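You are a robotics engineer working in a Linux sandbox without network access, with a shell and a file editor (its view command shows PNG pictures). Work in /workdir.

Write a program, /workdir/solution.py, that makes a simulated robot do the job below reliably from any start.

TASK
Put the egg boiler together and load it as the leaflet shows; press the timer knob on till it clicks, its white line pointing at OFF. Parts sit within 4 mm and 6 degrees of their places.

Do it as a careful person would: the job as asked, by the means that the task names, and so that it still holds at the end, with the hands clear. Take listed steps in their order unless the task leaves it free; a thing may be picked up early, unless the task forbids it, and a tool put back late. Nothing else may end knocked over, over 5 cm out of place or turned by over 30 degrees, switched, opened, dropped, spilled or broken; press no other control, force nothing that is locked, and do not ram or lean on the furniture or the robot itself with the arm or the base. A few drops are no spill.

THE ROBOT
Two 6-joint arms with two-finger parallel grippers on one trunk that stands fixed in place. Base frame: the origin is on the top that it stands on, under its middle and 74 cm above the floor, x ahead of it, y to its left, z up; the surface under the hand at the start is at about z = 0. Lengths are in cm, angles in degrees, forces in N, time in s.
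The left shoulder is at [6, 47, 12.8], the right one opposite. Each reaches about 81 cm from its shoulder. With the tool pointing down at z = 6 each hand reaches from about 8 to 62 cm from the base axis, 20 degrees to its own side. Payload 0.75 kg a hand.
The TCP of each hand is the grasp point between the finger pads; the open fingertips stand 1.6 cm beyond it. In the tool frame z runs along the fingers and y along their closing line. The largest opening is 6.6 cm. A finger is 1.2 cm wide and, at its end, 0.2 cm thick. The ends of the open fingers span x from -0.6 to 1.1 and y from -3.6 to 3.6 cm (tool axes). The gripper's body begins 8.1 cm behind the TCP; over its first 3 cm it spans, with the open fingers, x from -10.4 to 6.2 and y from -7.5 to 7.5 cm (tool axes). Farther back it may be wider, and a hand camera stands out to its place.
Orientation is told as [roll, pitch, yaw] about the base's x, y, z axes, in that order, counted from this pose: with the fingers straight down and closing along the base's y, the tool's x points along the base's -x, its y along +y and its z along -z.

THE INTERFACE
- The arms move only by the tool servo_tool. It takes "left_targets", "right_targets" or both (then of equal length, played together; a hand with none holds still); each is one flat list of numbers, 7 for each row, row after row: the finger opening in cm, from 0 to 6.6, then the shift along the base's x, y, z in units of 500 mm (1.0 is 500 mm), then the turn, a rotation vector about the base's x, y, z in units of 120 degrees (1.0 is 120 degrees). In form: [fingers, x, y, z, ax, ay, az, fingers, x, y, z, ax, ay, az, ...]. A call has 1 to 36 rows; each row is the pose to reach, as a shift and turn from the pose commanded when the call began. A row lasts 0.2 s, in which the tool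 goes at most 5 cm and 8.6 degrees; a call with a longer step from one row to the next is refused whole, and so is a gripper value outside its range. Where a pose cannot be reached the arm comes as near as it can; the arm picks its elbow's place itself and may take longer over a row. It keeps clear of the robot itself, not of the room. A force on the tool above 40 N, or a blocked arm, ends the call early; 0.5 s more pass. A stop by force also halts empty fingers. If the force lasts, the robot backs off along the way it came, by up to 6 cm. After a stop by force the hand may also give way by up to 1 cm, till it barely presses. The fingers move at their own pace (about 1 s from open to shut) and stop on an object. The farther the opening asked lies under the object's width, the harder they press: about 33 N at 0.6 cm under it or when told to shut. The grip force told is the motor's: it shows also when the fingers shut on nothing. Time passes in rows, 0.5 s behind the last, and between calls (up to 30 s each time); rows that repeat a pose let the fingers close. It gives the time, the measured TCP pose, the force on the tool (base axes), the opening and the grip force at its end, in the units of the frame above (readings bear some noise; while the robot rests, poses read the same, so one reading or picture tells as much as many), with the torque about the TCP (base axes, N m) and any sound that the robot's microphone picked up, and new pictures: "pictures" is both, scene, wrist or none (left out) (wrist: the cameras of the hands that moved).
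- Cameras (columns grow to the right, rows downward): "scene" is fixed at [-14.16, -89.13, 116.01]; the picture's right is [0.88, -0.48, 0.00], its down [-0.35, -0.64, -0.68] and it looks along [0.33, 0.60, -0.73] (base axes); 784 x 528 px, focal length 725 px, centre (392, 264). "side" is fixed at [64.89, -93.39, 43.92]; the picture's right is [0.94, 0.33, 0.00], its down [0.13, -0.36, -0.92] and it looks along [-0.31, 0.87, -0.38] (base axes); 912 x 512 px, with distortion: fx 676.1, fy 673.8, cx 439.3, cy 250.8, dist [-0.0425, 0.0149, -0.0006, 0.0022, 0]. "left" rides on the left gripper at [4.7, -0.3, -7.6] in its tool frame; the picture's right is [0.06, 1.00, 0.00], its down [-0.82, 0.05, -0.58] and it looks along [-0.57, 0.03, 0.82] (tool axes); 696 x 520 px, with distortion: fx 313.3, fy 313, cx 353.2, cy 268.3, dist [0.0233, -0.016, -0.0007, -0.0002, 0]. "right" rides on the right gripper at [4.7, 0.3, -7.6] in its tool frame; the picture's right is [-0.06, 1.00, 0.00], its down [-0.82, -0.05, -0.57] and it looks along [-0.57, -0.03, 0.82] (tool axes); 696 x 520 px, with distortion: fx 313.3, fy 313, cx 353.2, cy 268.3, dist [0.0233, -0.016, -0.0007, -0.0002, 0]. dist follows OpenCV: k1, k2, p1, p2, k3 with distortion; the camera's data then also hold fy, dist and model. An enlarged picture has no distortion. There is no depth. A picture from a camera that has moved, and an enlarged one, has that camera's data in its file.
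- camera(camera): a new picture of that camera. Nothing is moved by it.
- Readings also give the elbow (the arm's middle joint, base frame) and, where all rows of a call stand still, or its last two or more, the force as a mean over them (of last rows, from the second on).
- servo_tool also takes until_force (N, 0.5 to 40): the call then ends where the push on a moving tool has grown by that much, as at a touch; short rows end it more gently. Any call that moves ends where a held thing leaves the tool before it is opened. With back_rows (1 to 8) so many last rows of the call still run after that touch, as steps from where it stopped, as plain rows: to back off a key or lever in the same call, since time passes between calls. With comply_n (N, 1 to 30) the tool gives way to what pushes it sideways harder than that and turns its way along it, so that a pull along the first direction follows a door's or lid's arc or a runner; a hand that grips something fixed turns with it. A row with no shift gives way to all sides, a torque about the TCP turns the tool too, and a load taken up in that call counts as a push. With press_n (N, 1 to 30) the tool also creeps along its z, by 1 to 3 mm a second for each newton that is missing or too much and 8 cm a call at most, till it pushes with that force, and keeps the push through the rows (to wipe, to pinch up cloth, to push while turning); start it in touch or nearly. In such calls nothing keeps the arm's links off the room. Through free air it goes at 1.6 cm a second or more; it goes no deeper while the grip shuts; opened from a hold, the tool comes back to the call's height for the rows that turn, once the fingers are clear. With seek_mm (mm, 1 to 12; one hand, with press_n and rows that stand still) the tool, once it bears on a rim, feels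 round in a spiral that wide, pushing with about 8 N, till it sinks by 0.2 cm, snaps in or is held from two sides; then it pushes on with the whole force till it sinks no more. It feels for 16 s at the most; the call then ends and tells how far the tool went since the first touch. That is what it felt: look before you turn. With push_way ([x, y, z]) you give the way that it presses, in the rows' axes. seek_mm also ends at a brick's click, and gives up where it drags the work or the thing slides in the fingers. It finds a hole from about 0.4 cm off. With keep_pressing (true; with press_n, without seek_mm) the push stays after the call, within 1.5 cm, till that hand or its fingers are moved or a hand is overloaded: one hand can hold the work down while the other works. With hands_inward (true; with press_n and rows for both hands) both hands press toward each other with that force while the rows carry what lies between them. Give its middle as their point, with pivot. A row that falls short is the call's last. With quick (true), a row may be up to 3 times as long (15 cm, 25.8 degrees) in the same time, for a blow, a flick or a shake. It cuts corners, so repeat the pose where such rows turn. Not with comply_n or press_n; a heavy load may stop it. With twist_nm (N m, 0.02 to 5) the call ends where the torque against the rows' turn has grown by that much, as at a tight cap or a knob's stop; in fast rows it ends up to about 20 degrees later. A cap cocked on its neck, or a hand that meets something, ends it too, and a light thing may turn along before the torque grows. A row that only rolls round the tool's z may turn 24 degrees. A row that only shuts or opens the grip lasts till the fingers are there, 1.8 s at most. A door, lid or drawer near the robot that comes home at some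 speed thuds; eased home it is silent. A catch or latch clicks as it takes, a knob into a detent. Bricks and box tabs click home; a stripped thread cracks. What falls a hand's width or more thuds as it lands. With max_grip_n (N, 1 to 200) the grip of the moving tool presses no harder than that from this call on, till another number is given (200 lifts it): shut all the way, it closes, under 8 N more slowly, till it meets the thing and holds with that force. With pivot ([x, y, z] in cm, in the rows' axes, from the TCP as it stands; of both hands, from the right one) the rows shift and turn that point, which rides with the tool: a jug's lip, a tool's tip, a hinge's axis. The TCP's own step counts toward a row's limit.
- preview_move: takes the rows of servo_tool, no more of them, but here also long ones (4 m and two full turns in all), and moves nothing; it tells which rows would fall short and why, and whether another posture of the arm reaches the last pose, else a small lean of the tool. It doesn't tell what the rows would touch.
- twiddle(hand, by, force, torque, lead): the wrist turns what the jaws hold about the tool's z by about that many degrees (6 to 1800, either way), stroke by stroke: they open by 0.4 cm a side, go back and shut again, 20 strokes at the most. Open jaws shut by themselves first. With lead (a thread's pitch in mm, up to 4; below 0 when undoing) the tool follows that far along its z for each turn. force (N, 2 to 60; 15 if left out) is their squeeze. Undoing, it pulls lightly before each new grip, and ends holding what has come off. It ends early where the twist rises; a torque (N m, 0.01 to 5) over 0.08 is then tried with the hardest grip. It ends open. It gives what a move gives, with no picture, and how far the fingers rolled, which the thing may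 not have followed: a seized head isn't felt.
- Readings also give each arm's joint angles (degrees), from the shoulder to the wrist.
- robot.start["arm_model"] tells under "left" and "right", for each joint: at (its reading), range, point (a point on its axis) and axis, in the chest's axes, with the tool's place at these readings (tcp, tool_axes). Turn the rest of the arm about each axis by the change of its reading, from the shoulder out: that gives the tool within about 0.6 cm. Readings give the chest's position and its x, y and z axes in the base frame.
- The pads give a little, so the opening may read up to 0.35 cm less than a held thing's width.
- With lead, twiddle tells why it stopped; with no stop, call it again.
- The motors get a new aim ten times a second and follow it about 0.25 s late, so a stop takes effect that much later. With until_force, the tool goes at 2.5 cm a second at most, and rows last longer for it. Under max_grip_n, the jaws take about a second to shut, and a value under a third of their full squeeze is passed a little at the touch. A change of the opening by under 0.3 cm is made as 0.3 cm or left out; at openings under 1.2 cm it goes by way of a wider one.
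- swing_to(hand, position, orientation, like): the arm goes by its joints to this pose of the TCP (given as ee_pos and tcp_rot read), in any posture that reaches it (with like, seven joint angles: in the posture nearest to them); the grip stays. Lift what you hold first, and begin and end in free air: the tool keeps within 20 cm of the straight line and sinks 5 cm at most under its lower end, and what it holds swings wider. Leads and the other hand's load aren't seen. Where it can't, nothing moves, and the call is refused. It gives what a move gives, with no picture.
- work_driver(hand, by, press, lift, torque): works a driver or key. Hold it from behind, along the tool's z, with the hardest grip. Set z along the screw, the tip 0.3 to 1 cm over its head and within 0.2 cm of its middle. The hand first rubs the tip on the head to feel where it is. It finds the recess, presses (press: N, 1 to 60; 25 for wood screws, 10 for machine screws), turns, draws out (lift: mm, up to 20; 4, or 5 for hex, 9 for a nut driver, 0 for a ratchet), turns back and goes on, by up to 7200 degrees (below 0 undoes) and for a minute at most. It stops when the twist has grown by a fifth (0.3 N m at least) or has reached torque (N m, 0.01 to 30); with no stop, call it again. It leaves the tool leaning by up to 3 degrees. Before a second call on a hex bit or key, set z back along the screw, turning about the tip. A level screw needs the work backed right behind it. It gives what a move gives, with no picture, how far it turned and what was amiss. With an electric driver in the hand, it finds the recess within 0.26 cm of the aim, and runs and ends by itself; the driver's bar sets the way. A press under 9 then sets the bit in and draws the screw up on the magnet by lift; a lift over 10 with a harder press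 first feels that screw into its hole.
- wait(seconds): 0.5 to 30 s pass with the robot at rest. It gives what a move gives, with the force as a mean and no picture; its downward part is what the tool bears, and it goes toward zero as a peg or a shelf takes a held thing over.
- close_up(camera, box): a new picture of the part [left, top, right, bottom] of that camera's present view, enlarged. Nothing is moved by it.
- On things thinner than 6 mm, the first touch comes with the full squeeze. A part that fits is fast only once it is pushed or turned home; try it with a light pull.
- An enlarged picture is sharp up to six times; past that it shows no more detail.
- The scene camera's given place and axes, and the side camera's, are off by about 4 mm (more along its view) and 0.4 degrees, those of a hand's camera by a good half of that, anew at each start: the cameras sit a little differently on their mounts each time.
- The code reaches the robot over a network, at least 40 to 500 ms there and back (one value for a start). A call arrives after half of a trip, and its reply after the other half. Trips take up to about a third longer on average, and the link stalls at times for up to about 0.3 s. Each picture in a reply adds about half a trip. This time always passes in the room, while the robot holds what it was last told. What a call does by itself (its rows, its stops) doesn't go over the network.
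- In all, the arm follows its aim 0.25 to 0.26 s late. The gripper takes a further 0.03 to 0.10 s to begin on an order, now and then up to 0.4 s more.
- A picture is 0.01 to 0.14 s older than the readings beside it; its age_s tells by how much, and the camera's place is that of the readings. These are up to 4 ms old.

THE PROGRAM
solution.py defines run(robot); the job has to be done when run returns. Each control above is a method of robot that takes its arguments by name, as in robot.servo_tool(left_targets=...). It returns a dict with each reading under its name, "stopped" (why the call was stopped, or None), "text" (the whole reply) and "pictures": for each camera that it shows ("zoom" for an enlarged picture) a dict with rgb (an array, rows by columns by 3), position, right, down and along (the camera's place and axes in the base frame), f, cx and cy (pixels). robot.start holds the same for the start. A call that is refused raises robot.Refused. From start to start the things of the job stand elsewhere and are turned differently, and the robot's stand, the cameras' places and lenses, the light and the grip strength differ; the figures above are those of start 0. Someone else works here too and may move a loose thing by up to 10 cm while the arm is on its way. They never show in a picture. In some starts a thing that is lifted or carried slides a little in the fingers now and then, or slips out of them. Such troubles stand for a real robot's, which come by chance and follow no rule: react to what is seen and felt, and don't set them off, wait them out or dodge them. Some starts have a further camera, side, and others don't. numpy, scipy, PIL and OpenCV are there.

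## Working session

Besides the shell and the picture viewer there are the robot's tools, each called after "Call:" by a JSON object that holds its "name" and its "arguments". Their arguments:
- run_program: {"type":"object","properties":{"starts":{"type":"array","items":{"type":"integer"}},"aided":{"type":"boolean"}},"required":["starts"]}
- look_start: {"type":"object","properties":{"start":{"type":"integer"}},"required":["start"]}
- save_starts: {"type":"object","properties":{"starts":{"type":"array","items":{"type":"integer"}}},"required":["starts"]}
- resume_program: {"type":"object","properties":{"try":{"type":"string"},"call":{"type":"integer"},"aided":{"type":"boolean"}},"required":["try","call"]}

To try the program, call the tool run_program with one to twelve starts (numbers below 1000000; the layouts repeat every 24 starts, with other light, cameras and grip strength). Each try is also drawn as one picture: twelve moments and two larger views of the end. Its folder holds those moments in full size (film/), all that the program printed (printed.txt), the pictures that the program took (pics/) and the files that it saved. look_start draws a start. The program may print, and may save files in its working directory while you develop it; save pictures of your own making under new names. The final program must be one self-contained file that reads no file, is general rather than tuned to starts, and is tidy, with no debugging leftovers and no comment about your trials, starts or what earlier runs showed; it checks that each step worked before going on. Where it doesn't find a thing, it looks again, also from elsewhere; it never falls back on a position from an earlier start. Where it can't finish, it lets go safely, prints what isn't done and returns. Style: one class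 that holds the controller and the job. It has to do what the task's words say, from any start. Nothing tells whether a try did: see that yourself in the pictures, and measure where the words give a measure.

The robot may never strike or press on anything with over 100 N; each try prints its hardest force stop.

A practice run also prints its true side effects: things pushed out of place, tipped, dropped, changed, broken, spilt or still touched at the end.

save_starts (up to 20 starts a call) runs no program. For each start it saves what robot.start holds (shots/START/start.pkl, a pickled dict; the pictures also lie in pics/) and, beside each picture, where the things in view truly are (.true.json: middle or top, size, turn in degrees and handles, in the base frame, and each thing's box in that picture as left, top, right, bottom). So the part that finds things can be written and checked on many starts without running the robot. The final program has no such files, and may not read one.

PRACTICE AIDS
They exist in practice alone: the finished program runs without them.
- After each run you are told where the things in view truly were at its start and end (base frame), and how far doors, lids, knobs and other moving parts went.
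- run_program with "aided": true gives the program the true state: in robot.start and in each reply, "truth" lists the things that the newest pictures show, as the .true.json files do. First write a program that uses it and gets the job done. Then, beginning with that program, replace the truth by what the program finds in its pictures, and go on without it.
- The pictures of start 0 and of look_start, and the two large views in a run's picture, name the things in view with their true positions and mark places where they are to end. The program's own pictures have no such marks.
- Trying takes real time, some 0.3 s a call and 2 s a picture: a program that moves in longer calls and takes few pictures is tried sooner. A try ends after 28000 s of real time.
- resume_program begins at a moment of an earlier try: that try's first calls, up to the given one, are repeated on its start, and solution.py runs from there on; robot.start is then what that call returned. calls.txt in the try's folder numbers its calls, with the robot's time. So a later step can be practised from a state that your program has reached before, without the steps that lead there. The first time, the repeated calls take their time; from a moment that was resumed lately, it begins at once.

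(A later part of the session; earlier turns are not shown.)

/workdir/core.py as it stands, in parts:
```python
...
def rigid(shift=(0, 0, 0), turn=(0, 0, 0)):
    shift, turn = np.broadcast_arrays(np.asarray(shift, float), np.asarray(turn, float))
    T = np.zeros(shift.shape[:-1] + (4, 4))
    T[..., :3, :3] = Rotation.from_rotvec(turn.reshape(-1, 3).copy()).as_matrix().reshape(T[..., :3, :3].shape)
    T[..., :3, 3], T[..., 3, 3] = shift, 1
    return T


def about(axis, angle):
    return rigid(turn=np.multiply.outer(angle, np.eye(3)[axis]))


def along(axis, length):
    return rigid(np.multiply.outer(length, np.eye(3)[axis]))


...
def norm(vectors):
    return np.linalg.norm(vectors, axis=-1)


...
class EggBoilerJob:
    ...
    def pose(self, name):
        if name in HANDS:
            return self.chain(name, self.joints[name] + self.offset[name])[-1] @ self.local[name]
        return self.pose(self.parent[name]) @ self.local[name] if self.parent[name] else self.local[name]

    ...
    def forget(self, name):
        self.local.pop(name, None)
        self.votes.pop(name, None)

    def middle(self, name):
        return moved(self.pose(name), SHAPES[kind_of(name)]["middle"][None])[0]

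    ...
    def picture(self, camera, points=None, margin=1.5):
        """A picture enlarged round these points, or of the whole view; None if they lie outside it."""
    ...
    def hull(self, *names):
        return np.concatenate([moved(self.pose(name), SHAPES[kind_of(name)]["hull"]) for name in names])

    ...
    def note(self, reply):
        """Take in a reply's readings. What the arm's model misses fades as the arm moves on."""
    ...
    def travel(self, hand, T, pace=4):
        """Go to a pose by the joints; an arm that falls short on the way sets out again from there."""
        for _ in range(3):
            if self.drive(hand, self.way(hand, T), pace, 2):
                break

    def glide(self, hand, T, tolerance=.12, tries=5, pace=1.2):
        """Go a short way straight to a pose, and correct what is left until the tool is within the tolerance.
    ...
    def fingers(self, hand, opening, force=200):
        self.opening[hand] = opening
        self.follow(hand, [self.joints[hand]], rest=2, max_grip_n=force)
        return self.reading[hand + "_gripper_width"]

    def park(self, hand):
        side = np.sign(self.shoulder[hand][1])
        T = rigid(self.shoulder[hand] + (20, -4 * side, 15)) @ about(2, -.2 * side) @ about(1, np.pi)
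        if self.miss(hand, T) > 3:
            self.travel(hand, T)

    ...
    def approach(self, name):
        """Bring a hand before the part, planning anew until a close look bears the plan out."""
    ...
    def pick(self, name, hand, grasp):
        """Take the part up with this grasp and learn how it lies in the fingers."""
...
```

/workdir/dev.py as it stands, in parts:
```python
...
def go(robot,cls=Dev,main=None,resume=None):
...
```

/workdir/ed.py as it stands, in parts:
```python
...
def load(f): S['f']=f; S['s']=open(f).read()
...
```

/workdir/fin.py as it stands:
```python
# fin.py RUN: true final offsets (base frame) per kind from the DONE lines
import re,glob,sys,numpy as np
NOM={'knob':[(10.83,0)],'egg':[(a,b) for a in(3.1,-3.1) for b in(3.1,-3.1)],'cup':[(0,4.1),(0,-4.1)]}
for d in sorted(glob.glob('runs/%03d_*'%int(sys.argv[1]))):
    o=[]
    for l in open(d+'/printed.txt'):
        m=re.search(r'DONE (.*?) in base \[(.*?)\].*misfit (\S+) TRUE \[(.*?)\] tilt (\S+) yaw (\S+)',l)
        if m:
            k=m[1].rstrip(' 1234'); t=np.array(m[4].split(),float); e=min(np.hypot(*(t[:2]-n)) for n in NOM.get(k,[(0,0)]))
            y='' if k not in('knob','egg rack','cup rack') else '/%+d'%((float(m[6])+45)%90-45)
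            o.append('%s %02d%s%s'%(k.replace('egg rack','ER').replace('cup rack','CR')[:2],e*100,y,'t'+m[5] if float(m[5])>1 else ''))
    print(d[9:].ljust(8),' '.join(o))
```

```bash
cd /workdir; python3 fin.py 024; grep -n "PRESS\|HOME" runs/024_start*/printed.txt | cut -c1-220
```

```text
start13  kn 02/+3 di 13 ER 09/+0
start15  kn 18/+0 di 12 ER 17/+0 eg 16 eg 15 eg 09t3 eg 10t2 ri 10 CR 12/+1 cu 10 cu 22 li 13
start16  kn 09/+1 di 10 ER 01/+0 eg 14 eg 11t2 eg 13 eg 12 ri 10 CR 21/+0 cu 04 cu 15 li 15
start29  kn 03/+0 di 03 ER 03/+0 eg 21 eg 13 eg 16 eg 14t2 ri 03 CR 17/+0 cu 25 cu 25 li 10
start30  kn 06/+1 di 13 ER 17/+0 eg 15 eg 19 eg 17t2 eg 17 ri 03 CR 12/+0 cu 24 cu 17 li 20
start34  kn 02/-3 di 10 ER 14/+0
start41  kn 07/-1 di 15 ER 08/+0 eg 17 eg 19 eg 22 eg 14 ri 08 CR 25/+1 cu 14 cu 11 li 22
start9   kn 06/+2 di 10 ER 17/-1 eg 10 eg 16 eg 09 eg 22 ri 10 CR 10/-1 cu 13 cu 16 li 07
runs/024_start13/printed.txt:120:[71 z37] PRESS 7 True [-2.2, -8.6, -0.2] [ 0.1   0.11  1.29 -0.41 -1.54 -0.02] z [ 0.01  0.   -1.  ] TRUE [10.81 -0.01  3.9 ] tilt 0 yaw 6.0
runs/024_start15/printed.txt:114:[75 z41] PRESS 7 True [-1.8, -3.1, -0.2] [-0.06  0.03  1.51  0.02 -1.86 -0.36] z [ 0.03 -0.   -1.  ] TRUE [10.81 -0.01  3.9 ] tilt 0 yaw -1.0
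runs/024_start16/printed.txt:119:[72 z36] PRESS 7 False [-1.8, -3.4, -4.5] [-0.22  0.01 -0.06  0.29 -0.04 -0.65] z [ 0.17 -0.   -0.99] TRUE [10.8   0.09  4.1 ] tilt 0 yaw 0.0
runs/024_start16/printed.txt:134:[83 z40] HOME
runs/024_start16/printed.txt:145:[90 z42] PRESS 25 True [1.2, 2.8, -2.1] [ 0.01  0.07 -0.15  0.18  0.2  -0.44] z [-0. -0. -1.] TRUE [10.8   0.09  3.9 ] tilt 0 yaw 1.0
runs/024_start29/printed.txt:119:[74 z41] PRESS 7 False [-5.7, -10.9, 1.2] [-0.01 -0.11  0.2   0.02 -0.4  -0.32] z [-0.01 -0.   -1.  ] TRUE [10.73 -0.27  4.8 ] tilt 1 yaw -1.0
runs/024_start29/printed.txt:133:[83 z45] PRESS 7 False [-3.1, -6.5, -4.4] [-0.01  0.06 -0.01 -0.   -0.06  0.48] z [ 0.    0.01 -1.  ] TRUE [10.81 -0.06  4.1 ] tilt 1 yaw -1.0
runs/024_start29/printed.txt:148:[94 z49] HOME
runs/024_start29/printed.txt:159:[104 z51] PRESS 25 True [-1.7, -3.8, -4.2] [ 0.14 -0.16  0.21  0.1  -0.03  0.22] z [-0. -0. -1.] TRUE [10.81  0.03  3.9 ] tilt 0 yaw 0.0
runs/024_start30/printed.txt:112:[72 z37] PRESS 7 False [-4.5, -5.5, -2.5] [-0.19 -0.19  0.3   0.46 -0.46  0.4 ] z [ 0.13  0.03 -0.99] TRUE [10.81 -0.03  4.  ] tilt 1 yaw -1.0
runs/024_start30/printed.txt:127:[81 z41] HOME
runs/024_start30/printed.txt:139:[93 z43] PRESS 25 True [-2.5, 5.0, -2.6] [ 0.06 -0.43  0.25  0.09  0.13 -0.16] z [ 0.   -0.01 -1.  ] TRUE [10.81  0.06  3.9 ] tilt 0 yaw 1.0
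runs/024_start34/printed.txt:117:[71 z38] PRESS 7 False [0.6, 1.2, -2.5] [ 0.08 -0.1  -0.01 -0.22  0.05  0.71] z [ 0.44  0.24 -0.87] TRUE [10.8   0.04  4.2 ] tilt 2 yaw -1.0
runs/024_start34/printed.txt:132:[82 z42] HOME
runs/024_start34/printed.txt:143:[91 z44] PRESS 25 True [-3.2, -6.9, -4.3] [-0.48  0.01 -0.29 -0.04  0.39  0.41] z [-0. -0. -1.] TRUE [10.8 -0.   3.9] tilt 0 yaw -3.0
runs/024_start41/printed.txt:123:[73 z41] PRESS 7 True [-1.9, -1.0, -2.8] [ 0.54 -0.45  1.51 -1.46 -1.89 -0.64] z [-0.31  0.44 -0.84] TRUE [10.75 -0.04  4.  ] tilt 0 yaw -1.0
runs/024_start9/printed.txt:120:[73 z38] PRESS 7 False [-2.6, -3.1, -3.7] [-0.02  0.   -0.05  0.    0.04  0.18] z [ 0.  0. -1.] TRUE [10.71 -0.07  4.1 ] tilt 1 yaw -2.0
runs/024_start9/printed.txt:135:[80 z42] HOME
runs/024_start9/printed.txt:146:[87 z44] PRESS 25 True [-1.7, -1.3, -3.7] [ 0.04 -0.04  0.26 -0.25 -0.01  0.32] z [-0. -0. -1.] TRUE [10.81 -0.06  3.9 ] tilt 0 yaw 2.0
```

```bash
cd /workdir; awk '/INSTALL egg call/{f=1} f' runs/024_start13/printed.txt | grep -v "track\|find " | head -50 | cut -c1-260
```

```text
[137 z63] INSTALL egg call 137 clock 217.2
[137 z63] MOVE egg 2
[137 z63] ROUTE egg 2 left z [-0.19 -0.56 -0.81] y [-0.95  0.33  0.  ]  [28.81 49.73  2.63]
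[138 z63] travel left [30.01 53.22  7.46] q [ 32.  17. 110. -22.  79. -27.] miss [-0.09 -0.34 -0.17] 7.2s cpu 0.0
[140 z64] glide (0.25,) [3.27 0.13] left [ 0.02 -0.12 -0.11] [ 0.11  0.07 -0.36] F [0.7, 2.1, 3.2]
[145 z65] glide () [2.05 0.32 0.33 0.18 0.03] left [-0.02  0.02 -0.03] [-0.21 -0.02  0.07] F [1.4, 0.3, 2.8]
[146 z65] fingers (0, 14) 3.91 11.6
[147 z65] glide (1,) [1.8  0.19] left [ 0.16  0.01 -0.16] [-0.2   0.02  0.07] F [-1.0, 0.0, -7.5]
[148 z66]   in hand: shift [-0.61  0.01 -0.37] turn [ -0.5  -15.79   0.54] | egg 2 in base [ 12.46 -49.11   5.59] turn [-15.56 -47.81]
Trying again: the egg 2 cannot be brought to its place.
[148 z66] RECOVER egg 2
[149 z66] glide (1, 1) [1.8] left [-0.03 -0.12 -0.18] [-0.28  0.07  0.35] F [0.1, -1.0, -6.4]
[150 z66] travel left [28.62 49.11  5.72] q [ 31.  23. 115. -30.  81. -23.] miss [-0.16 -0.11  0.12] 2.1s cpu 0.0
[151 z66] glide (0.2, 2, 0.6) [1.62 0.09] left [-0.05 -0.07 -0.02] [0.16 0.32 0.01] F [1.8, 0.8, 3.7]
[152 z66] fingers (6.5,) 6.5 0.1
[153 z66] glide (1, 2) [3.43 0.21] left [-0.03 -0.19 -0.13] [ 0.14  0.19 -0.17] F [-1.4, -2.1, -5.6]
[153 z66] LOCATE egg 2
[154 z66] travel left [26.36 49.73 29.22] q [  7. -15.  91.  -1. 105.   2.] miss [ 0.56  0.4  -0.37] 3.8s cpu 0.0
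[157 z68] travel left [35.31  6.85 19.94] q [-54.  28.  63.  -0.  72.   4.] miss [ 0.08 -0.13  0.03] 5.8s cpu 0.0
[159 z70] MOVE egg 2
[159 z70] ROUTE egg 2 left z [-0.17 -0.65 -0.74] y [ 0.97 -0.26 -0.  ]  [28.63 48.75  2.32]
[160 z70] travel left [29.55 52.22  7.16] q [ 34.  19. 112. -27.  81. 153.] miss [-0.09 -0.14 -0.08] 7.2s cpu 0.1
[162 z71] glide (0.25,) [2.86 0.08] left [-0.05  0.   -0.11] [-0.17  0.58  0.41] F [2.3, 1.6, 4.3]
[165 z72] glide () [2.07 0.21 0.05] left [-0.03 -0.01 -0.06] [-0.01  0.51  0.09] F [7.1, 3.3, -4.4]
[166 z72] fingers (0, 14) 4.07 11.3
[167 z72] glide (1,) [1.8 0.1] left [0.1  0.   0.03] [-0.24 -0.07 -0.05] F [-1.4, 0.1, -7.2]
[168 z73]   in hand: shift [0.06 0.01 0.15] turn [ 0.49  1.27 -0.59] | egg 2 in base [ 12.4  -47.67   5.17] turn [-12.17 -55.97]
[169 z73] FOLLOW False ['heard: crash', 'stopped in row 7 (left hand): the held thing left the tool; the commanded pose is now the measured one']
Trying again: the left arm was stopped: stopped in row 7 (left hand): the held thing left the tool; the commanded pose is now the measured one.
[169 z73] RECOVER egg 2
[170 z73] fingers (6.5,) 6.5 0.0
[171 z73] glide (1, 2) [3.22 0.21] left [0.16 0.06 0.17] [ 0.36 -0.76 -0.09] F [-6.2, -6.1, -1.7]
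[171 z73] LOCATE egg 2
[172 z73] travel left [26.64 49.04 29.22] q [  6. -15.  91.  -1. 104.   4.] miss [ 0.38  0.15 -0.22] 4.9s cpu 0.0
[174 z74] travel left [20.9  39.76 26.63] q [-44. -28. 106.  15.  98. -88.] miss [ 0.21 -0.22 -0.37] 4.8s cpu 0.0
[176 z75] travel left [19.94 57.1  26.63] q [ 54. -25. 105. -16.  98.  94.] miss [ 0.05 -0.05 -0.15] 6.7s cpu 0.0
[178 z76] travel left [26.01 43.   27.8 ] q [-11. -18.  97.  -1.  98.   3.] miss [ 0.07 -0.15 -0.01] 5.1s cpu 0.0
[179 z76] travel right [ 26.01 -43.    27.8 ] q [ 13. -17.  96.  -3.  98.   4.] miss [ 0.04 -0.32 -0.05] 3.3s cpu 0.0
[180 z76] travel left [20.69  3.69 24.09] q [-81.  23.  65.  22.  81. -67.] miss [0.12 0.07 0.19] 3.8s cpu 0.0
[183 z78] travel left [20.09 24.87 28.35] q [-60.  -9.  88.   3.  94. -36.] miss [-0.08 -0.02 -0.53] 5.6s cpu 0.0
[187 z81] travel left [19.37 34.58 28.9 ] q [-42. -22.  97.  -1. 101. -86.] miss [ 0.15 -0.28 -0.16] 5.9s cpu 0.0
[191 z84] travel left [35.57 42.49 26.63] q [-4. -9. 94. -6. 79. 29.] miss [ 0.12 -0.2   0.35] 5.9s cpu 0.0
[194 z86] travel left [27.55 19.01 24.09] q [-63.  -0.  93.  20.  71. -55.] miss [ 0.03  0.19 -0.05] 5.0s cpu 0.0
[196 z87] travel left [40.17 20.16 20.82] q [-30.   7.  95. -23.  47.  44.] miss [-0.18 -0.08  0.05] 5.7s cpu 0.0
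[198 z88] travel left [26.01 43.   27.8 ] q [-12. -19.  96.  -0.  98.   3.] miss [ 0.28  0.08 -0.39] 5.4s cpu 0.0
[199 z88] travel right [20.53 -3.57 24.12] q [ 82.  24.  64. -25.  82.  73.] miss [ 0.33 -0.09  0.61] 3.9s cpu 0.0
[201 z89] travel right [ 19.93 -24.77  28.43] q [62. -9. 89. -7. 93. 43.] miss [-0.18  0.04 -0.15] 4.5s cpu 0.0
[203 z90] travel right [ 19.4  -34.41  28.98] q [ 43. -21.  96.  -2. 102.  92.] miss [ 0.19  0.37 -0.18] 5.2s cpu 0.0
[205 z91] travel right [ 35.39 -42.44  26.68] q [  6.  -9.  94.   3.  79. -22.] miss [0.21 0.13 0.24] 5.2s cpu 0.0
[207 z92] travel right [ 27.39 -18.89  24.12] q [ 65.  -0.  93. -24.  71.  61.] miss [-0.19 -0.07  0.01] 4.7s cpu 0.0
```

```bash
cd /workdir; awk '/INSTALL egg call/{f=1} f' runs/024_start34/printed.txt | grep -v "track\|find " | tail -n +25 | head -60 | cut -c1-300
```

```text
[206 z89] glide (0.25,) [2.72 0.06] left [ 0.03  0.   -0.08] [-0.01 -0.09  0.07] F [2.1, 1.1, 4.2]
[208 z90] glide () [1.68 0.07] left [0.05 0.05 0.03] [ 0.   -0.14  0.18] F [2.7, 1.5, 4.0]
[209 z90] fingers (0, 14) 4.19 11.8
[210 z90] glide (1,) [1.8  0.23] left [-0.19  0.07 -0.2 ] [-0.05  1.22  0.05] F [-0.6, 2.1, -5.4]
[211 z91]   in hand: shift [ 0.26 -0.07 -0.29] turn [  5.79 -25.41   7.21] | egg 3 in base [ 22.88 -46.33   5.4 ] turn [ 35.67 -27.43]
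Trying again: the egg 3 cannot be brought to its place.
[211 z91] RECOVER egg 3
[212 z91] glide (1, 1) [1.8] left [ 0.07  0.04 -0.17] [ 0.16  0.37 -0.07] F [0.0, 0.4, -7.0]
[213 z91] travel left [19.18 44.67  4.95] q [-14.  17. 124.   3.  83. -11.] miss [-0.26  0.02  0.17] 2.5s cpu 0.0
[214 z91] FOLLOW False ['stopped in row 8 (left hand): the force on the tool passed its limit at 48 N (the readings are from after the stop); the commanded pose is now the measured one']
Trying again: the left arm was stopped: stopped in row 8 (left hand): the force on the tool passed its limit at 48 N (the readings are from after the stop); the commanded pose is now the measured one.
[214 z91] RECOVER egg 3
[215 z91] glide (1, 1) [1.8] left [-0.01 -0.02 -0.01] [ 0.    0.57 -0.06] F [-0.5, -0.5, -7.9]
[216 z91] travel left [19.18 44.67  4.95] q [-14.  17. 124.   3.  84. -11.] miss [-0.02 -0.03  0.14] 2.3s cpu 0.0
[217 z91] FOLLOW False ['stopped in row 8 (left hand): the force on the tool passed its limit at 54 N (the readings are from after the stop); the commanded pose is now the measured one']
Trying again: the left arm was stopped: stopped in row 8 (left hand): the force on the tool passed its limit at 54 N (the readings are from after the stop); the commanded pose is now the measured one.
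[217 z91] RECOVER egg 3
[218 z91] glide (1, 1) [1.8] left [-0.03 -0.02  0.12] [0.17 0.08 0.2 ] F [-0.6, 0.6, -7.2]
[219 z91] travel left [19.18 44.67  4.95] q [-14.  17. 124.   3.  84. -11.] miss [ 0.02 -0.03 -0.03] 1.3s cpu 0.0
[220 z91] FOLLOW False ['stopped in row 8 (left hand): the force on the tool passed its limit at 57 N (the readings are from after the stop); the commanded pose is now the measured one']
Trying again: the left arm was stopped: stopped in row 8 (left hand): the force on the tool passed its limit at 57 N (the readings are from after the stop); the commanded pose is now the measured one.
[220 z91] RECOVER egg 3
[221 z91] glide (1, 1) [1.8] left [-0.01  0.01 -0.06] [0.38 0.39 0.1 ] F [0.0, 1.4, -6.2]
[222 z91] travel left [19.18 44.67  4.95] q [-14.  17. 124.   3.  84. -11.] miss [ 0.07 -0.    0.04] 1.9s cpu 0.0
[223 z91] FOLLOW False ['stopped in row 7 (left hand): the force on the tool passed its limit at 56 N (the readings are from after the stop); the commanded pose is now the measured one']
Trying again: the left arm was stopped: stopped in row 7 (left hand): the force on the tool passed its limit at 56 N (the readings are from after the stop); the commanded pose is now the measured one.
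[223 z91] RECOVER egg 3
[224 z91] glide (1, 1) [1.8] left [ 0.08 -0.03  0.12] [-0.13  0.17 -0.02] F [-0.5, 0.1, -5.7]
[225 z91] travel left [19.18 44.67  4.95] q [-14.  17. 124.   3.  85. -11.] miss [ 0.02 -0.   -0.03] 1.9s cpu 0.0
[226 z91] FOLLOW False ['stopped in row 7 (left hand): the force on the tool passed its limit at 63 N (the readings are from after the stop); the commanded pose is now the measured one']
Trying again: the left arm was stopped: stopped in row 7 (left hand): the force on the tool passed its limit at 63 N (the readings are from after the stop); the commanded pose is now the measured one.
[226 z91] RECOVER egg 3
[227 z91] glide (1, 1) [1.8] left [ 0.11 -0.04  0.06] [0.02 0.17 0.04] F [-1.0, -0.7, -5.4]
[228 z91] travel left [19.18 44.67  4.95] q [-14.  17. 124.   3.  84. -11.] miss [-0.04 -0.04  0.04] 1.8s cpu 0.0
[229 z91] FOLLOW False ['stopped in row 7 (left hand): the force on the tool passed its limit at 60 N (the readings are from after the stop); the commanded pose is now the measured one']
Trying again: the left arm was stopped: stopped in row 7 (left hand): the force on the tool passed its limit at 60 N (the readings are from after the stop); the commanded pose is now the measured one.
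[229 z91] RECOVER egg 3
[230 z91] glide (1, 1) [1.8] left [ 0.09 -0.02  0.09] [ 0.1  -0.02 -0.03] F [-1.5, 0.4, -7.2]
[231 z91] travel left [19.18 44.67  4.95] q [-14.  17. 124.   3.  84. -11.] miss [-0.03  0.04  0.04] 1.9s cpu 0.0
[232 z91] FOLLOW False ['stopped in row 7 (left hand): the force on the tool passed its limit at 58 N (the readings are from after the stop); the commanded pose is now the measured one']
Trying again: the left arm was stopped: stopped in row 7 (left hand): the force on the tool passed its limit at 58 N (the readings are from after the stop); the commanded pose is now the measured one.
[232 z91] RECOVER egg 3
[233 z91] glide (1, 1) [1.8] left [0.02 0.01 0.01] [-0.26 -0.14 -0.17] F [-1.6, 0.5, -6.9]
[234 z91] travel left [19.18 44.67  4.95] q [-14.  17. 124.   3.  85. -11.] miss [ 0.05 -0.03 -0.01] 1.8s cpu 0.0
[235 z91] FOLLOW False ['stopped in row 7 (left hand): the force on the tool passed its limit at 57 N (the readings are from after the stop); the commanded pose is now the measured one']
Trying again: the left arm was stopped: stopped in row 7 (left hand): the force on the tool passed its limit at 57 N (the readings are from after the stop); the commanded pose is now the measured one.
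[235 z91] RECOVER egg 3
[236 z91] glide (1, 1) [1.8] left [ 0.06 -0.02  0.04] [ 0.02  0.27 -0.05] F [-2.1, 0.0, -5.8]
[237 z91] travel left [19.18 44.67  4.95] q [-14.  17. 124.   3.  84. -11.] miss [ 0.1  -0.01  0.06] 1.9s cpu 0.0
[238 z91] FOLLOW False ['stopped in row 7 (left hand): the force on the tool passed its limit at 54 N (the readings are from after the stop); the commanded pose is now the measured one']
Trying again: the left arm was stopped: stopped in row 7 (left hand): the force on the tool passed its limit at 54 N (the readings are from after the stop); the commanded pose is now the measured one.
[238 z91] RECOVER egg 3
[239 z91] glide (1, 1) [1.8] left [ 0.13 -0.02 -0.02] [0.03 0.07 0.05] F [-1.1, -1.0, -6.5]
[240 z91] travel left [19.18 44.67  4.95] q [-14.  17. 124.   3.  84. -11.] miss [ 0.03 -0.02  0.  ] 1.9s cpu 0.0
[241 z91] FOLLOW False ['stopped in row 8 (left hand): the force on the tool passed its limit at 57 N (the readings are from after the stop); the commanded pose is now the measured one']
Trying again: the left arm was stopped: stopped in row 8 (left hand): the force on the tool passed its limit at 57 N (the readings are from after the stop); the commanded pose is now the measured one.
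[241 z91] RECOVER egg 3
[242 z91] glide (1, 1) [1.8] left [ 0.07 -0.02 -0.04] [ 0.03  0.07 -0.15] F [-2.1, 0.0, -6.7]
[243 z91] travel left [19.18 44.67  4.95] q [-14.  17. 124.   3.  84. -11.] miss [0.05 0.03 0.05] 1.8s cpu 0.0
[244 z91] FOLLOW False ['stopped in row 7 (left hand): the force on the tool passed its limit at 54 N (the readings are from after the stop); the commanded pose is now the measured one']
```

```bash
cd /workdir; grep -n "left the tool" runs/*/printed.txt | grep FOLLOW | cut -c1-170; cat /tmp/p2.py
```

```text
runs/015_start22/printed.txt:194:[119 z52] FOLLOW False ['stopped in row 6 (left hand): the held thing left the tool; the commanded pose is now the measured one']
runs/018_start10/printed.txt:361:[255 z100] FOLLOW False ['heard: crash', 'stopped in row 5 (left hand): the held thing left the tool; the commanded pose is now the measu
runs/022_start4/printed.txt:391:[270 z109] FOLLOW False ['stopped in row 5 (left hand): the held thing left the tool; the commanded pose is now the measured one']
runs/022_start9/printed.txt:195:[125 z56] FOLLOW False ['stopped in row 6 (left hand): the held thing left the tool; the commanded pose is now the measured one']
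runs/023_start16/printed.txt:741:[462 z178] FOLLOW False ['stopped in row 4 (right hand): the held thing left the tool; the commanded pose is now the measured one']
runs/023_start34/printed.txt:234:[158 z67] FOLLOW False ['heard: crash', 'stopped in row 6 (left hand): the held thing left the tool; the commanded pose is now the measur
runs/024_start13/printed.txt:259:[169 z73] FOLLOW False ['heard: crash', 'stopped in row 7 (left hand): the held thing left the tool; the commanded pose is now the measur
runs/024_start34/printed.txt:207:[135 z60] FOLLOW False ['stopped in row 6 (left hand): the held thing left the tool; the commanded pose is now the measured one']
import pickle,glob,re,collections,sys,numpy as np
for a in sys.argv[1:]:
    d,lo,hi=a.split(':')
    r=pickle.load(open('runs/'+d+'/rec.pkl','rb')); print(d)
    C=r['calls']
    for i in range(int(lo),int(hi)):
        k,kw,x=C[i]
        if k!='servo_tool': continue
        h='left' if 'left_targets' in kw else 'right'; rows=np.reshape(kw[h+'_targets'],(-1,7))
        t={t['name']:t for t in x.get('truth') or []}
        print(i,h[0],len(rows),'op',rows[-1,0],'d',(rows[-1,1:4]*50).round(2),'P',kw.get('press_n'),x[h+'_ee_pos'],x[h+'_tcp_rot'],'F',x[h+'_force'],x.get('heard') or '','STOP' if x['stopped'] else '',[ (t[n]['centre'],t[n]['yaw']) for n in('timer knob','egg boiler base') if n in t])
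```

```bash
cd /workdir; cat > /tmp/p3.py <<'E'
import sys,pickle,numpy as np
from scipy.spatial.transform import Rotation as R
np.set_printoptions(suppress=True,precision=2,linewidth=200)
for a in sys.argv[1:]:
    d,lo,hi,hand=a.split(':'); c=pickle.load(open('/workdir/runs/%s/rec.pkl'%d,'rb'))['calls']
    print(d)
    for i in range(int(lo)-1,int(hi)):
        k,kw,r=c[i]
        if hand+'_ee_pos' not in r: 
            p=None
        else: p=np.array(r[hand+'_ee_pos'])
        eg=[t for t in r.get('truth',[]) if t['name']=='white egg']
        if p is not None: last=p
        e=min(eg,key=lambda t:np.linalg.norm(np.array(t['centre'])-last)) if eg else None
        print(i+1,k,len(kw.get(hand+'_targets',[]))//7,r.get('clock'),p,r.get(hand+'_tcp_rot'),r.get(hand+'_gripper_width'),r.get(hand+'_finger_force'),e and (e['centre'],e['tilt'],e['yaw']),r.get('heard'))
E
python3 /tmp/p3.py 024_start13:144:170:left
```

```text
024_start13
144 servo_tool 2 231.0 [29.59 50.05  2.2 ] [-3.7, 31.4, 67.4] 6.54 0.0 ([29.6, 49.5, 2.3], 77, -6.0) None
145 servo_tool 2 232.1 [29.47 50.03  2.07] [-3.2, 31.6, 67.7] 6.54 0.0 ([29.6, 49.5, 2.3], 77, -6.0) None
146 servo_tool 3 234.9 [29.26 50.06  1.99] [-2.8, 32.1, 68.2] 3.91 11.6 ([29.7, 50.4, 2.1], 101, -27.0) None
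147 servo_tool 6 236.8 [29.14 50.02  5.16] [-2.9, 32.0, 68.1] 3.91 12.2 ([29.5, 50.4, 5.2], 101, -27.0) None
148 close_up 0 None None None None None ([29.5, 50.4, 5.2], 101, -27.0) None
149 servo_tool 6 239.0 [29.21 50.11  8.35] [-3.0, 31.8, 67.7] 3.91 11.6 ([29.6, 50.6, 8.4], 101, -27.0) None
150 servo_tool 7 241.1 [29.36 49.45  5.  ] [-4.9, 47.0, 67.3] 3.91 11.9 ([29.8, 49.8, 5.1], 116, -38.0) None
151 servo_tool 8 243.4 [29.21 49.44  2.32] [-5.0, 47.4, 67.1] 3.91 11.9 ([29.7, 49.8, 2.4], 117, -38.0) None
152 servo_tool 3 245.0 [29.15 49.42  2.26] [-4.8, 47.5, 67.1] 6.5 0.1 ([29.6, 48.7, 2.2], 90, -15.0) None
153 servo_tool 7 247.1 [30.18 52.5   4.97] [-5.3, 47.6, 66.9] 6.5 0.0 ([29.6, 48.7, 2.2], 90, -15.0) None
154 servo_tool 16 250.9 [26.7  49.26 29.42] [-0.6, 2.0, 4.1] 6.5 0.1 ([25.1, 40.4, 4.3], 0, -90.0) None
155 close_up 0 None None None None None ([25.1, 40.4, 4.3], 0, -90.0) None
156 close_up 0 None None None None None ([25.1, 40.4, 4.3], 0, -90.0) None
157 servo_tool 17 256.7 [35.59  6.22 20.07] [0.9, -17.2, -58.4] 6.5 0.0 ([31.9, 33.6, 4.3], 0, -90.0) None
158 close_up 0 None None None None None ([31.9, 33.6, 4.3], 0, -90.0) None
159 close_up 0 None None None None None ([31.9, 33.6, 4.3], 0, -90.0) None
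160 servo_tool 22 263.9 [30.28 52.66  6.73] [4.5, -39.7, -109.0] 6.5 0.0 ([29.6, 48.7, 2.2], 90, -15.0) None
161 close_up 0 None None None None None ([29.6, 48.7, 2.2], 90, -15.0) None
162 servo_tool 7 266.2 [29.81 50.41  4.05] [4.7, -39.7, -109.1] 6.5 0.1 ([29.6, 48.7, 2.2], 90, -15.0) None
163 close_up 0 None None None None None ([29.6, 48.7, 2.2], 90, -15.0) None
164 servo_tool 6 268.4 [29.49 48.74  2.09] [4.5, -40.3, -108.9] 6.5 0.1 ([29.6, 48.7, 2.2], 90, -15.0) None
165 servo_tool 2 269.4 [29.31 48.81  2.14] [4.6, -40.0, -108.6] 6.5 0.1 ([29.6, 48.7, 2.2], 90, -15.0) None
166 servo_tool 3 271.9 [29.26 48.85  2.14] [4.5, -40.0, -108.4] 4.07 11.3 ([29.5, 48.7, 2.1], 89, -13.0) None
167 servo_tool 6 273.7 [29.2  48.81  5.13] [4.5, -39.9, -108.3] 4.07 11.7 ([29.4, 48.7, 5.0], 89, -13.0) None
168 close_up 0 None None None None None ([29.4, 48.7, 5.0], 89, -13.0) None
169 servo_tool 36 276.8 [29.74 48.81 11.28] [5.5, -40.2, -108.5] 1.75 0.0 ([25.1, 40.4, 4.3], 0, -90.0) crash
170 servo_tool 3 278.7 [29.75 48.81 11.27] [5.5, -40.2, -108.5] 6.5 0.0 ([25.1, 40.4, 4.3], 0, -90.0) None
```

```bash
cd /workdir; python3 /tmp/p3.py 024_start34:131:137:left 023_start34:154:159:left 022_start4:266:271:left 018_start10:251:256:left; grep -h "side effects" -m1 runs/022_start4/*.txt | head -2; ls runs/022_start4
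```

```text
024_start34
131 servo_tool 6 210.1 [29.07 19.22  5.78] [0.6, -21.7, -52.0] 6.59 0.1 ([31.9, 33.6, 4.3], 0, -91.0) None
132 servo_tool 3 212.2 [29.13 19.27  5.76] [0.9, -21.6, -52.1] 1.44 33.1 ([31.9, 33.6, 4.3], 0, -91.0) None
133 servo_tool 6 214.0 [28.98 19.46  8.7 ] [0.6, -21.6, -51.7] 1.44 32.7 ([31.9, 33.6, 4.3], 0, -91.0) None
134 close_up 0 None None None None None ([31.9, 33.6, 4.3], 0, -91.0) None
135 servo_tool 15 216.7 [34.19 12.01 14.61] [1.1, -21.3, -51.7] 0.0 25.6 ([31.9, 33.6, 4.3], 0, -91.0) None
136 servo_tool 3 218.8 [34.19 11.97 14.62] [1.0, -21.4, -51.7] 6.56 0.1 ([31.9, 33.6, 4.3], 0, -91.0) None
137 servo_tool 7 220.8 [33.25 13.32 18.2 ] [1.2, -21.2, -51.6] 6.56 0.1 ([31.9, 33.6, 4.3], 0, -91.0) None
023_start34
154 servo_tool 2 252.1 [33.73 48.44  2.02] [-0.1, 35.0, 109.1] 6.59 0.1 ([34.2, 48.4, 2.2], 88, -154.0) None
155 servo_tool 3 254.6 [33.89 48.49  2.21] [-0.7, 35.0, 108.9] 4.06 12.4 ([34.4, 48.4, 2.1], 87, -150.0) None
156 servo_tool 6 256.5 [33.76 48.37  5.23] [-1.0, 35.0, 108.7] 4.06 12.6 ([34.2, 48.3, 5.1], 87, -151.0) None
157 close_up 0 None None None None None ([34.2, 48.3, 5.1], 87, -151.0) None
158 servo_tool 29 259.5 [33.76 48.43 17.22] [-1.7, 34.5, 108.4] 1.7 0.1 ([31.9, 33.6, 4.3], 0, -91.0) crash
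159 servo_tool 3 261.5 [33.74 48.41 17.22] [-1.5, 34.5, 108.4] 6.53 0.0 ([31.9, 33.6, 4.3], 0, -91.0) None
022_start4
266 servo_tool 2 502.6 [31.84 39.92  4.33] [-3.5, -11.6, -3.2] 6.6 0.0 ([31.8, 39.9, 4.3], 0, -91.0) None
267 servo_tool 3 505.4 [31.91 39.86  4.31] [-3.3, -11.7, -3.1] 4.06 12.3 ([31.8, 39.9, 4.3], 1, -91.0) None
268 servo_tool 6 507.5 [31.8  39.73  7.35] [-3.8, -12.2, -3.4] 4.06 12.2 ([31.8, 39.9, 7.3], 1, -91.0) None
269 close_up 0 None None None None None ([31.8, 39.9, 7.3], 1, -91.0) None
270 servo_tool 20 510.7 [35.45 35.17 12.33] [-3.8, -11.2, -17.6] 1.67 0.1 ([31.6, 40.2, 4.2], 24, -82.0) None
271 servo_tool 3 512.7 [35.43 35.23 12.32] [-3.6, -11.1, -17.7] 6.5 0.1 ([31.6, 40.2, 4.2], 24, -82.0) None
018_start10
251 servo_tool 2 483.9 [33.72 48.83  2.58] [-0.2, 28.1, 109.5] 6.59 0.0 ([34.2, 48.4, 2.2], 88, -154.0) None
252 servo_tool 3 487.2 [33.71 48.76  2.48] [0.3, 28.2, 110.0] 4.1 9.4 ([34.2, 48.3, 2.1], 87, -149.0) None
253 servo_tool 6 489.3 [33.75 48.75  5.5 ] [0.1, 28.1, 109.9] 4.1 9.8 ([34.2, 48.3, 5.1], 87, -149.0) None
254 close_up 0 None None None None None ([34.2, 48.3, 5.1], 87, -149.0) None
255 servo_tool 34 493.3 [35.47 47.88 12.44] [0.5, 22.8, 100.9] 1.28 0.0 ([31.9, 33.6, 4.3], 0, -91.0) crash
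256 servo_tool 3 495.6 [35.43 47.85 12.44] [0.5, 22.9, 100.8] 6.46 0.1 ([31.9, 33.6, 4.3], 0, -91.0) None
calls.txt
ck_126.pkl
ck_166.pkl
ck_372.pkl
ck_401.pkl
ck_433.pkl
ck_492.pkl
ck_51.pkl
ck_94.pkl
film
film.png
pics
printed.txt
rec.pkl
solution.py
```

```bash
cd /workdir; sed -n 195,262p runs/024_start34/printed.txt | cut -c1-230; python3 /tmp/p3.py 024_start34:206:216:left
```

```text
[125 z57] MOVE egg rack
[125 z57] ROUTE egg rack left z [ 0.23 -0.26 -0.94] y [0.77 0.64 0.01]  [28.97 20.02  3.42]
[126 z57] travel right [ 28.83 -18.08  27.2 ] q [ 52. -12. 102.  -3.  51.   1.] miss [ 0.03  0.2  -0.53] 3.6s cpu 0.0
[127 z57] travel left [27.72 21.42 11.49] q [-51.  -0. 116.   1.  43.  -0.] miss [ 0.05  0.25 -0.15] 2.3s cpu 0.0
[128 z58] track left 58 egg rack True [0.88] err [-0.13  0.34  0.04] tilt 0.3/0 yaw 0.9
[129 z58] glide (0.25,) [2.3  0.08] left [0.05 0.04 0.07] [-0.22 -0.23  0.04] F [0.4, -1.5, 4.8]
[130 z59] track left 59 egg rack True [0.87] err [-0.12  0.32  0.05] tilt 0.1/0 yaw 0.7
[131 z59] glide () [1.63 0.11] left [ 0.01 -0.05  0.15] [0.13 0.05 0.43] F [-1.2, -1.0, 3.1]
[132 z59] fingers (0, 200) 1.44 33.1
[133 z59] glide (1,) [1.8  0.25] left [ 0.19 -0.16  0.05] [ 0.24 -0.26 -0.18] F [-1.8, -0.5, -7.2]
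[134 z60] track left 60 egg rack True [0.89] err [-0.09  0.31  0.13] tilt 0.6/0 yaw 0.7
[134 z60]   in hand: shift [-0.13  0.03 -0.17] turn [ 0.2  -0.55 -0.25] | egg rack in base [ 12.64 -21.68   3.81] turn [  0.27  -1.01 179.58]
[135 z60] FOLLOW False ['stopped in row 6 (left hand): the held thing left the tool; the commanded pose is now the measured one']
Trying again: the left arm was stopped: stopped in row 6 (left hand): the held thing left the tool; the commanded pose is now the measured one.
[135 z60] RECOVER egg rack
[136 z60] fingers (6.6,) 6.56 0.1
[137 z60] glide (1, 2) [2.65 0.29] left [ 0.09 -0.25  0.17] [-0.25 -0.   -0.06] F [0.3, 0.2, -6.0]
[137 z60] LOCATE egg rack
[138 z60] travel left [31.35 16.48 28.9 ] q [-51.  21.  55.   1. 103.   0.] miss [-0.02  0.1  -0.07] 2.7s cpu 0.0
[139 z61] find left 61 egg rack True [0.94, 0.16, 0.94, 0.22, 0.14] err [-0.11  0.47  0.02] tilt 0.8/0 yaw 6.0
[140 z62] find left 62 egg rack True [0.93, 0.85] err [-0.07  0.49  0.17] tilt 0.5/0 yaw 0.8
[141 z62] travel left [37.58  4.2  20.02] q [-54.  37.  50.   1.  78.  -0.] miss [-0.21  0.05  0.07] 4.0s cpu 0.0
[142 z63] track left 63 base True [0.79] err [ 0.29  0.38 -0.01] tilt 0.1/0 yaw 0.1
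[143 z64] track right64 base True [0.72] err [ 0.33  0.41 -0.01] tilt 0.1/0 yaw 0.2
[144 z65] track left 65 base True [0.78] err [ 0.33  0.42 -0.01] tilt 0.1/0 yaw 0.2
[144 z65] track left 65 dish True [0.8] err [0.21 0.53 0.13] tilt 0.8/0
[145 z66] track right66 base True [0.74] err [ 0.34  0.42 -0.01] tilt 0.1/0 yaw 0.3
[145 z66] track right66 dish True [0.78] err [ 0.28  0.45 -0.03] tilt 0.5/0
[145 z66]   placed: dish in base [-0.04 -0.02  3.98] turn [-0.24  0.27] misfit 0.12 TRUE [-0.1  0.   4.8] tilt 0 yaw -20.0
[145 z66] MOVE egg rack
[145 z66] ROUTE egg rack left z [ 0.08 -0.33 -0.94] y [ 0.97  0.25 -0.  ]  [31.45 17.42  3.44]
[146 z66] travel left [31.02 19.22 11.52] q [-43.   8. 107. -14.  48.  41.] miss [-0.02  0.11 -0.57] 4.5s cpu 0.0
[147 z67] track left 67 egg rack True [0.88] err [-0.06  0.37 -0.  ] tilt 0.1/0 yaw 0.5
[148 z67] glide (0.25,) [2.65 0.1 ] left [-0.04  0.09 -0.02] [-0.06  0.16 -0.28] F [0.9, -0.1, 3.9]
[149 z68] track left 68 egg rack True [0.89] err [-0.06  0.34  0.05] tilt 0.0/0 yaw 0.5
[153 z68] glide () [1.58 0.25 0.19 0.31 0.06] left [ 0.05 -0.03 -0.06] [ 0.07  0.14 -0.11] F [-1.0, -0.3, -4.8]
[154 z68] fingers (0, 200) 1.44 32.5
[155 z68] glide (1,) [1.8  0.11] left [-0.06 -0.08 -0.08] [ 0.05  0.19 -0.4 ] F [-0.5, 0.5, -6.8]
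[156 z69] track left 69 egg rack True [0.87] err [-0.02  0.31  0.08] tilt 0.4/0 yaw -0.2
[156 z69]   in hand: shift [0.17 0.03 0.2 ] turn [0.31 0.   0.12] | egg rack in base [  9.99 -18.92   3.98] turn [ -0.02   0.57 -95.41]
[157 z69] travel left [41.74 -1.85 15.78] q [-53.  52.  34.  -5.  74.  17.] miss [-0.01 -0.15  0.37] 4.0s cpu 0.1
[158 z70] track left 70 base True [0.77] err [ 0.36  0.39 -0.01] tilt 0.1/0 yaw 0.2
[158 z70] track left 70 egg rack True [0.87] err [0.28 0.57 0.17] tilt 0.7/1 yaw 0.7
[159 z71] track right71 base True [0.65] err [ 0.38  0.39 -0.01] tilt 0.1/0 yaw 0.2
[159 z71] track right71 egg rack True [0.6, 0.88] err [0.38 0.3  0.05] tilt 1.2/1 yaw 0.2
[159 z71]   in hand: shift [-0.07 -0.01  0.43] turn [0.19 0.51 0.65] | egg rack in base [-0.07 -0.05  9.97] turn [ -0.51  -1.22 -90.03] TRUE [-0.1 -0.1 12.5] tilt 1 yaw 0.0
[160 z71] glide (0.3, 1, 0.6) [0.41] left [-0.    0.19  0.37] [-0.14 -0.38 -0.01] F [12.9, -18.8, 2.9]
[161 z72] track left 72 base True [0.65] err [ 0.37  0.39 -0.01] tilt 0.1/0 yaw 0.2
[161 z72] track left 72 egg rack True [0.8] err [0.21 0.44 0.17] tilt 0.8/1 yaw 0.7
[162 z73] track right73 base True [0.64] err [ 0.36  0.41 -0.01] tilt 0.1/0 yaw 0.2
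[162 z73] track right73 egg rack True [0.84] err [0.25 0.34 0.1 ] tilt 0.7/1 yaw 0.6
[162 z73]   in hand: shift [ 0.13 -0.    0.29] turn [0.05 0.24 0.17] | egg rack in base [0.03 0.08 8.92] turn [  0.11  -0.66 -89.64] TRUE [-0.1  0.  11.4] tilt 1 yaw 0.0
[163 z73] glide (0.1, 5, 0.6) [0.38 0.05] left [ 0.02  0.   -0.01] [ 0.07 -0.23 -0.34] F [13.4, -18.7, 2.0]
[164 z73] glide (0, 1, 0.6) [0.7] left [-0.04 -0.    0.03] [0.42 0.2  0.2 ] F [9.9, -12.5, 6.6]
[165 z74] track left 74 base True [0.61] err [ 0.35  0.42 -0.01] tilt 0.1/0 yaw 0.3
[165 z74] track left 74 egg rack True [0.66] err [0.32 0.4  0.12] tilt 0.2/0 yaw 0.4
[166 z75] track right75 base True [0.72] err [ 0.35  0.42 -0.01] tilt 0.1/0 yaw 0.3
[166 z75] track right75 egg rack True [0.84] err [0.32 0.33 0.06] tilt 0.3/0 yaw 0.4
[166 z75]   in hand: shift [ 0.14 -0.    0.26] turn [-0.18  0.79 -0.16] | egg rack in base [-0.08 -0.    7.08] turn [ -0.28  -0.15 -89.92] TRUE [-0.1 -0.1  9.6] tilt 0 yaw 0.0
[166 z75] glide (0.15, 2, 0.6) [0.09] left [-0.07  0.02  0.08] [-0.28  0.08 -0.08] F [9.9, -12.5, 6.6]
[167 z75] fingers (4,) 3.94 0.0
[168 z75] glide (1, 2) [2.66 0.18] left [ 0.11 -0.12  0.12] [-0.32 -0.02  0.12] F [-0.3, -1.4, -5.1]
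[169 z75] travel left [36.73  5.45 26.33] q [-54.  30.  49.   1.  80.  -0.] miss [-0.01 -0.2  -0.49] 2.3s cpu 0.0
[170 z76] track left 76 base True [0.75] err [ 0.34  0.42 -0.01] tilt 0.1/0 yaw 0.3
[170 z76] track left 76 egg rack True [0.75] err [0.32 0.48 0.09] tilt 0.2/0 yaw 0.4
[171 z77] track right77 base True [0.71] err [ 0.35  0.43 -0.01] tilt 0.1/0 yaw 0.3
[171 z77] track right77 egg rack True [0.8] err [0.35 0.43 0.01] tilt 0.1/0 yaw 0.4
[171 z77]   placed: egg rack in base [-0.09 -0.09  7.03] turn [ -0.19   0.   -89.92] misfit 0.33 TRUE [-0.1 -0.1  9.6] tilt 0 yaw 0.0
024_start34
206 servo_tool 7 357.1 [20.24 44.42  4.62] [1.1, 19.4, -11.1] 6.59 0.1 ([18.8, 44.6, 2.0], 101, -110.0) None
207 close_up 0 None None None None None ([18.8, 44.6, 2.0], 101, -110.0) None
208 servo_tool 6 359.3 [19.39 44.49  2.14] [1.0, 19.4, -11.5] 6.59 0.0 ([18.8, 44.6, 2.0], 101, -110.0) None
209 servo_tool 3 361.9 [19.31 44.5   2.08] [0.9, 19.6, -11.5] 4.19 11.8 ([18.8, 44.5, 2.0], 101, -109.0) None
210 servo_tool 6 364.3 [19.51 44.46  5.28] [1.3, 18.4, -11.3] 4.16 13.0 ([18.8, 44.4, 5.2], 129, -79.0) None
211 close_up 0 None None None None None ([18.8, 44.4, 5.2], 129, -79.0) None
212 servo_tool 6 366.5 [19.45 44.45  8.45] [1.3, 18.0, -11.1] 4.16 12.9 ([18.7, 44.4, 8.4], 138, -70.0) None
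213 servo_tool 9 369.0 [19.65 44.73  4.54] [13.5, 42.8, 0.7] 4.16 12.4 ([19.1, 44.6, 4.9], 100, -105.0) None
214 servo_tool 8 371.3 [19.57 44.68  2.9 ] [13.8, 43.0, 0.9] 4.13 12.0 ([19.2, 44.6, 3.2], 84, -123.0) None
215 servo_tool 6 373.2 [19.59 44.71  5.91] [13.9, 42.4, 1.1] 4.13 11.9 ([19.2, 44.6, 6.2], 85, -121.0) None
216 servo_tool 6 375.5 [19.41 44.79  4.57] [13.3, 43.8, 0.2] 4.13 12.6 ([19.1, 44.7, 4.9], 74, -130.0) None
```

```bash
cd /workdir; cp core.py core_v9.py; grep -h "INSTALL egg call" runs/024_start9/printed.txt runs/024_start30/printed.txt
cat > exp_drop.py <<'E'
import sys; sys.path.insert(0,'/workdir')
from dev import *
import dev
def main(s):
    s.stiffness=getattr(s,'stiffness',None)
    for name,h,spot in zip(['egg 1','egg 2','egg 3','egg 4'],(3.5,4.5,5.5,6.5),((30,17),(25,13),(22,3),(22,-8))):
        try:
            hand,grasp,stop=s.approach(name); s.pick(name,hand,grasp)
            T=s.pose(hand); m=s.middle(name); low=s.hull(name)[:,2].min()
            ground=.8 if spot[1]>10 else 0
            d=np.array([spot[0]-m[0],spot[1]-m[1],ground+h-low])
            a=np.arctan2(spot[1]-47,spot[0]-6)-np.arctan2(m[1]-47,m[0]-6)
            G=rigid(m+d)@about(2,a)@rigid(-m)@T
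            s.park('right')
            s.travel(hand,G,2); s.glide(hand,G,.2)
            print('DROP',name,h,s.hull(name)[:,2].min()-ground,s.middle(name),[(t['centre'],t['tilt']) for t in s.robot.truth if t['name']=='white egg'])
            s.fingers(hand,6.6); print('HEARD',s.reading.get('heard'))
            s.note(s.robot.wait(seconds=3)); print('HEARD',s.reading.get('heard'))
            s.forget(name); s.glide(hand,along(2,6)@s.pose(hand),1,1); s.picture(hand)
            print('AFTER',[(t['centre'],t['tilt']) for t in s.robot.truth if t['name']=='white egg'])
        except Exception: traceback.print_exc(file=sys.stdout)
E
N=$(grep -h "INSTALL egg call" runs/024_start9/printed.txt | head -1 | sed 's/.*call \([0-9]*\).*/\1/'); echo $N
cat > solution.py <<E
import sys
sys.path.insert(0,"/workdir")
import dev, exp_drop
def run(robot): dev.go(robot, main=exp_drop.main, resume=('024_start9',$N))
E
```

```text
[142 z68] INSTALL egg call 142 clock 211.5
[153 z67] INSTALL egg call 153 clock 223.9
142
```

Call:
{"name": "resume_program", "arguments": {"try": "024_start9", "call": 142, "aided": true}}

```text
start 9: the program ran to its end; ended at 344 s after 65 calls; force stops 0; side effects: eb egg1 broken; eb egg0 is still touched; picture: runs/025_start9/film.png
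truly, at the start (base frame, cm): egg boiler base middle [37.4, -5.0, 3.9], turned -93.0 degrees; water dish middle [25.4, -43.0, 1.6], turned -88.0 degrees; red egg rack middle [29.3, 14.5, 3.4], turned -90.0 degrees; white egg middle [16.7, 32.4, 2.9], turned 3.0 degrees; white egg middle [33.2, 43.8, 2.2], turned 172.0 degrees; white egg middle [25.1, 28.6, 4.3], turned -90.0 degrees; white egg middle [31.9, 28.6, 4.3], turned -90.0 degrees; steam ring middle [49.9, 29.8, 4.2], turned 3.0 degrees; white cup rack middle [26.6, -24.8, 3.1], turned -88.0 degrees; poaching cup middle [40.9, 10.5, 2.2], turned 91.0 degrees; poaching cup middle [50.0, 10.5, 2.2], turned -90.0 degrees; boiler lid middle [44.9, -37.9, 5.0], turned 173.0 degrees; timer knob middle [40.0, -22.2, 1.7], turned -4.0 degrees; green drying board middle [37.5, 23.0, 1.2], turned -90.0 degrees; green drying board middle [35.0, -32.7, 0.4], turned -88.0 degrees; egg boiler leaflet middle [66.9, -7.2, 13.3], turned -88.0 degrees
truly, at the end (base frame, cm): egg boiler base middle [37.4, -5.0, 3.9], turned -93.0 degrees; water dish middle [40.0, -5.1, 4.8], turned -52.0 degrees; red egg rack middle [40.0, -5.0, 9.6], turned -94.0 degrees; white egg middle [19.2, 1.9, 7.0], turned -21.0 degrees; white egg middle [-817.4, -13.9, -6074.3], turned 136.0 degrees; white egg middle [29.6, 16.8, 3.6], turned -98.0 degrees; white egg middle [23.0, 8.8, 2.9], turned 113.0 degrees; steam ring middle [49.9, 29.8, 4.2], turned 3.0 degrees; white cup rack middle [26.6, -24.8, 3.1], turned -88.0 degrees; poaching cup middle [40.9, 10.5, 2.2], turned 91.0 degrees; poaching cup middle [50.0, 10.5, 2.2], turned -90.0 degrees; boiler lid middle [44.9, -37.9, 5.0], turned 173.0 degrees; timer knob middle [29.1, -4.5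, 3.9], turned -91.0 degrees; green drying board middle [37.5, 23.0, 1.2], turned -90.0 degrees; green drying board middle [35.0, -32.7, 0.4], turned -88.0 degrees; red napkin middle [30.8, -62.2, 2.1], its own corners [[31.3, -60.2, 0.1], [40.4, -64.6, 0.2], [37.1, -54.0, 0.1], [20.7, -58.4, 0.1]], 33% lying open
ir/dev.py", line 69, in glide
    s.misses=[]; r=super().glide(hand,T,*a,**k); D=T@inv(s.pose(hand))
                   ~~~~~~~~~~~~~^^^^^^^^^^^^^^^
  File "/workdir/core.py", line 916, in glide
    raise Setback(f"the {hand} hand is not where it should be")
RuntimeError: the left hand is not where it should be
offsets {'left': array([-1.48,  0.29, -0.73,  3.09, -2.3 ,  1.72]), 'right': array([-0.21,  0.23, -0.48, -0.72,  0.04,  0.47])}
real 136 s {'servo_tool': 106, 'close_up': 12, 'wait': 6}
```

```bash
cd /workdir; grep "DROP\|HEARD\|AFTER\|FOLLOW\|Error" runs/025_start9/printed.txt | cut -c1-260
```

```text
DROP egg 1 3.5 3.487440496753906 [30.07 16.84  7.13] [([16.7, 32.4, 2.9], 0), ([33.2, 43.8, 2.2], 89), ([29.4, 16.7, 7.0], 0), ([31.9, 28.6, 4.3], 0)]
HEARD None
HEARD None
AFTER [([16.7, 32.4, 2.9], 0), ([33.2, 43.8, 2.2], 89), ([29.6, 16.8, 3.6], 8), ([31.9, 28.6, 4.3], 0)]
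DROP egg 2 4.5 4.448971177334098 [25.02 13.05  8.09] [([16.7, 32.4, 2.9], 0), ([33.2, 43.8, 2.2], 89), ([29.6, 16.8, 3.6], 8), ([24.4, 12.9, 7.9], 2)]
HEARD None
HEARD None
AFTER [([16.7, 32.4, 2.9], 0), ([33.2, 43.8, 2.2], 89), ([29.6, 16.8, 3.6], 8), ([22.8, 8.5, 3.0], 108)]
DROP egg 3 5.5 5.4028979409840625 [21.98  3.02  7.57] [([16.7, 32.4, 2.9], 0), ([21.6, 2.9, 7.3], 91), ([29.6, 16.8, 3.6], 8), ([22.8, 8.5, 3.0], 108)]
[192 z10] FOLLOW True ['heard: crash']
HEARD crash
HEARD None
AFTER [([16.7, 32.4, 2.9], 0), ([-817.4, -13.9, -6074.3], 97), ([29.6, 16.8, 3.6], 8), ([23.0, 8.8, 2.9], 99)]
RuntimeError: the left hand is not where it should be
```

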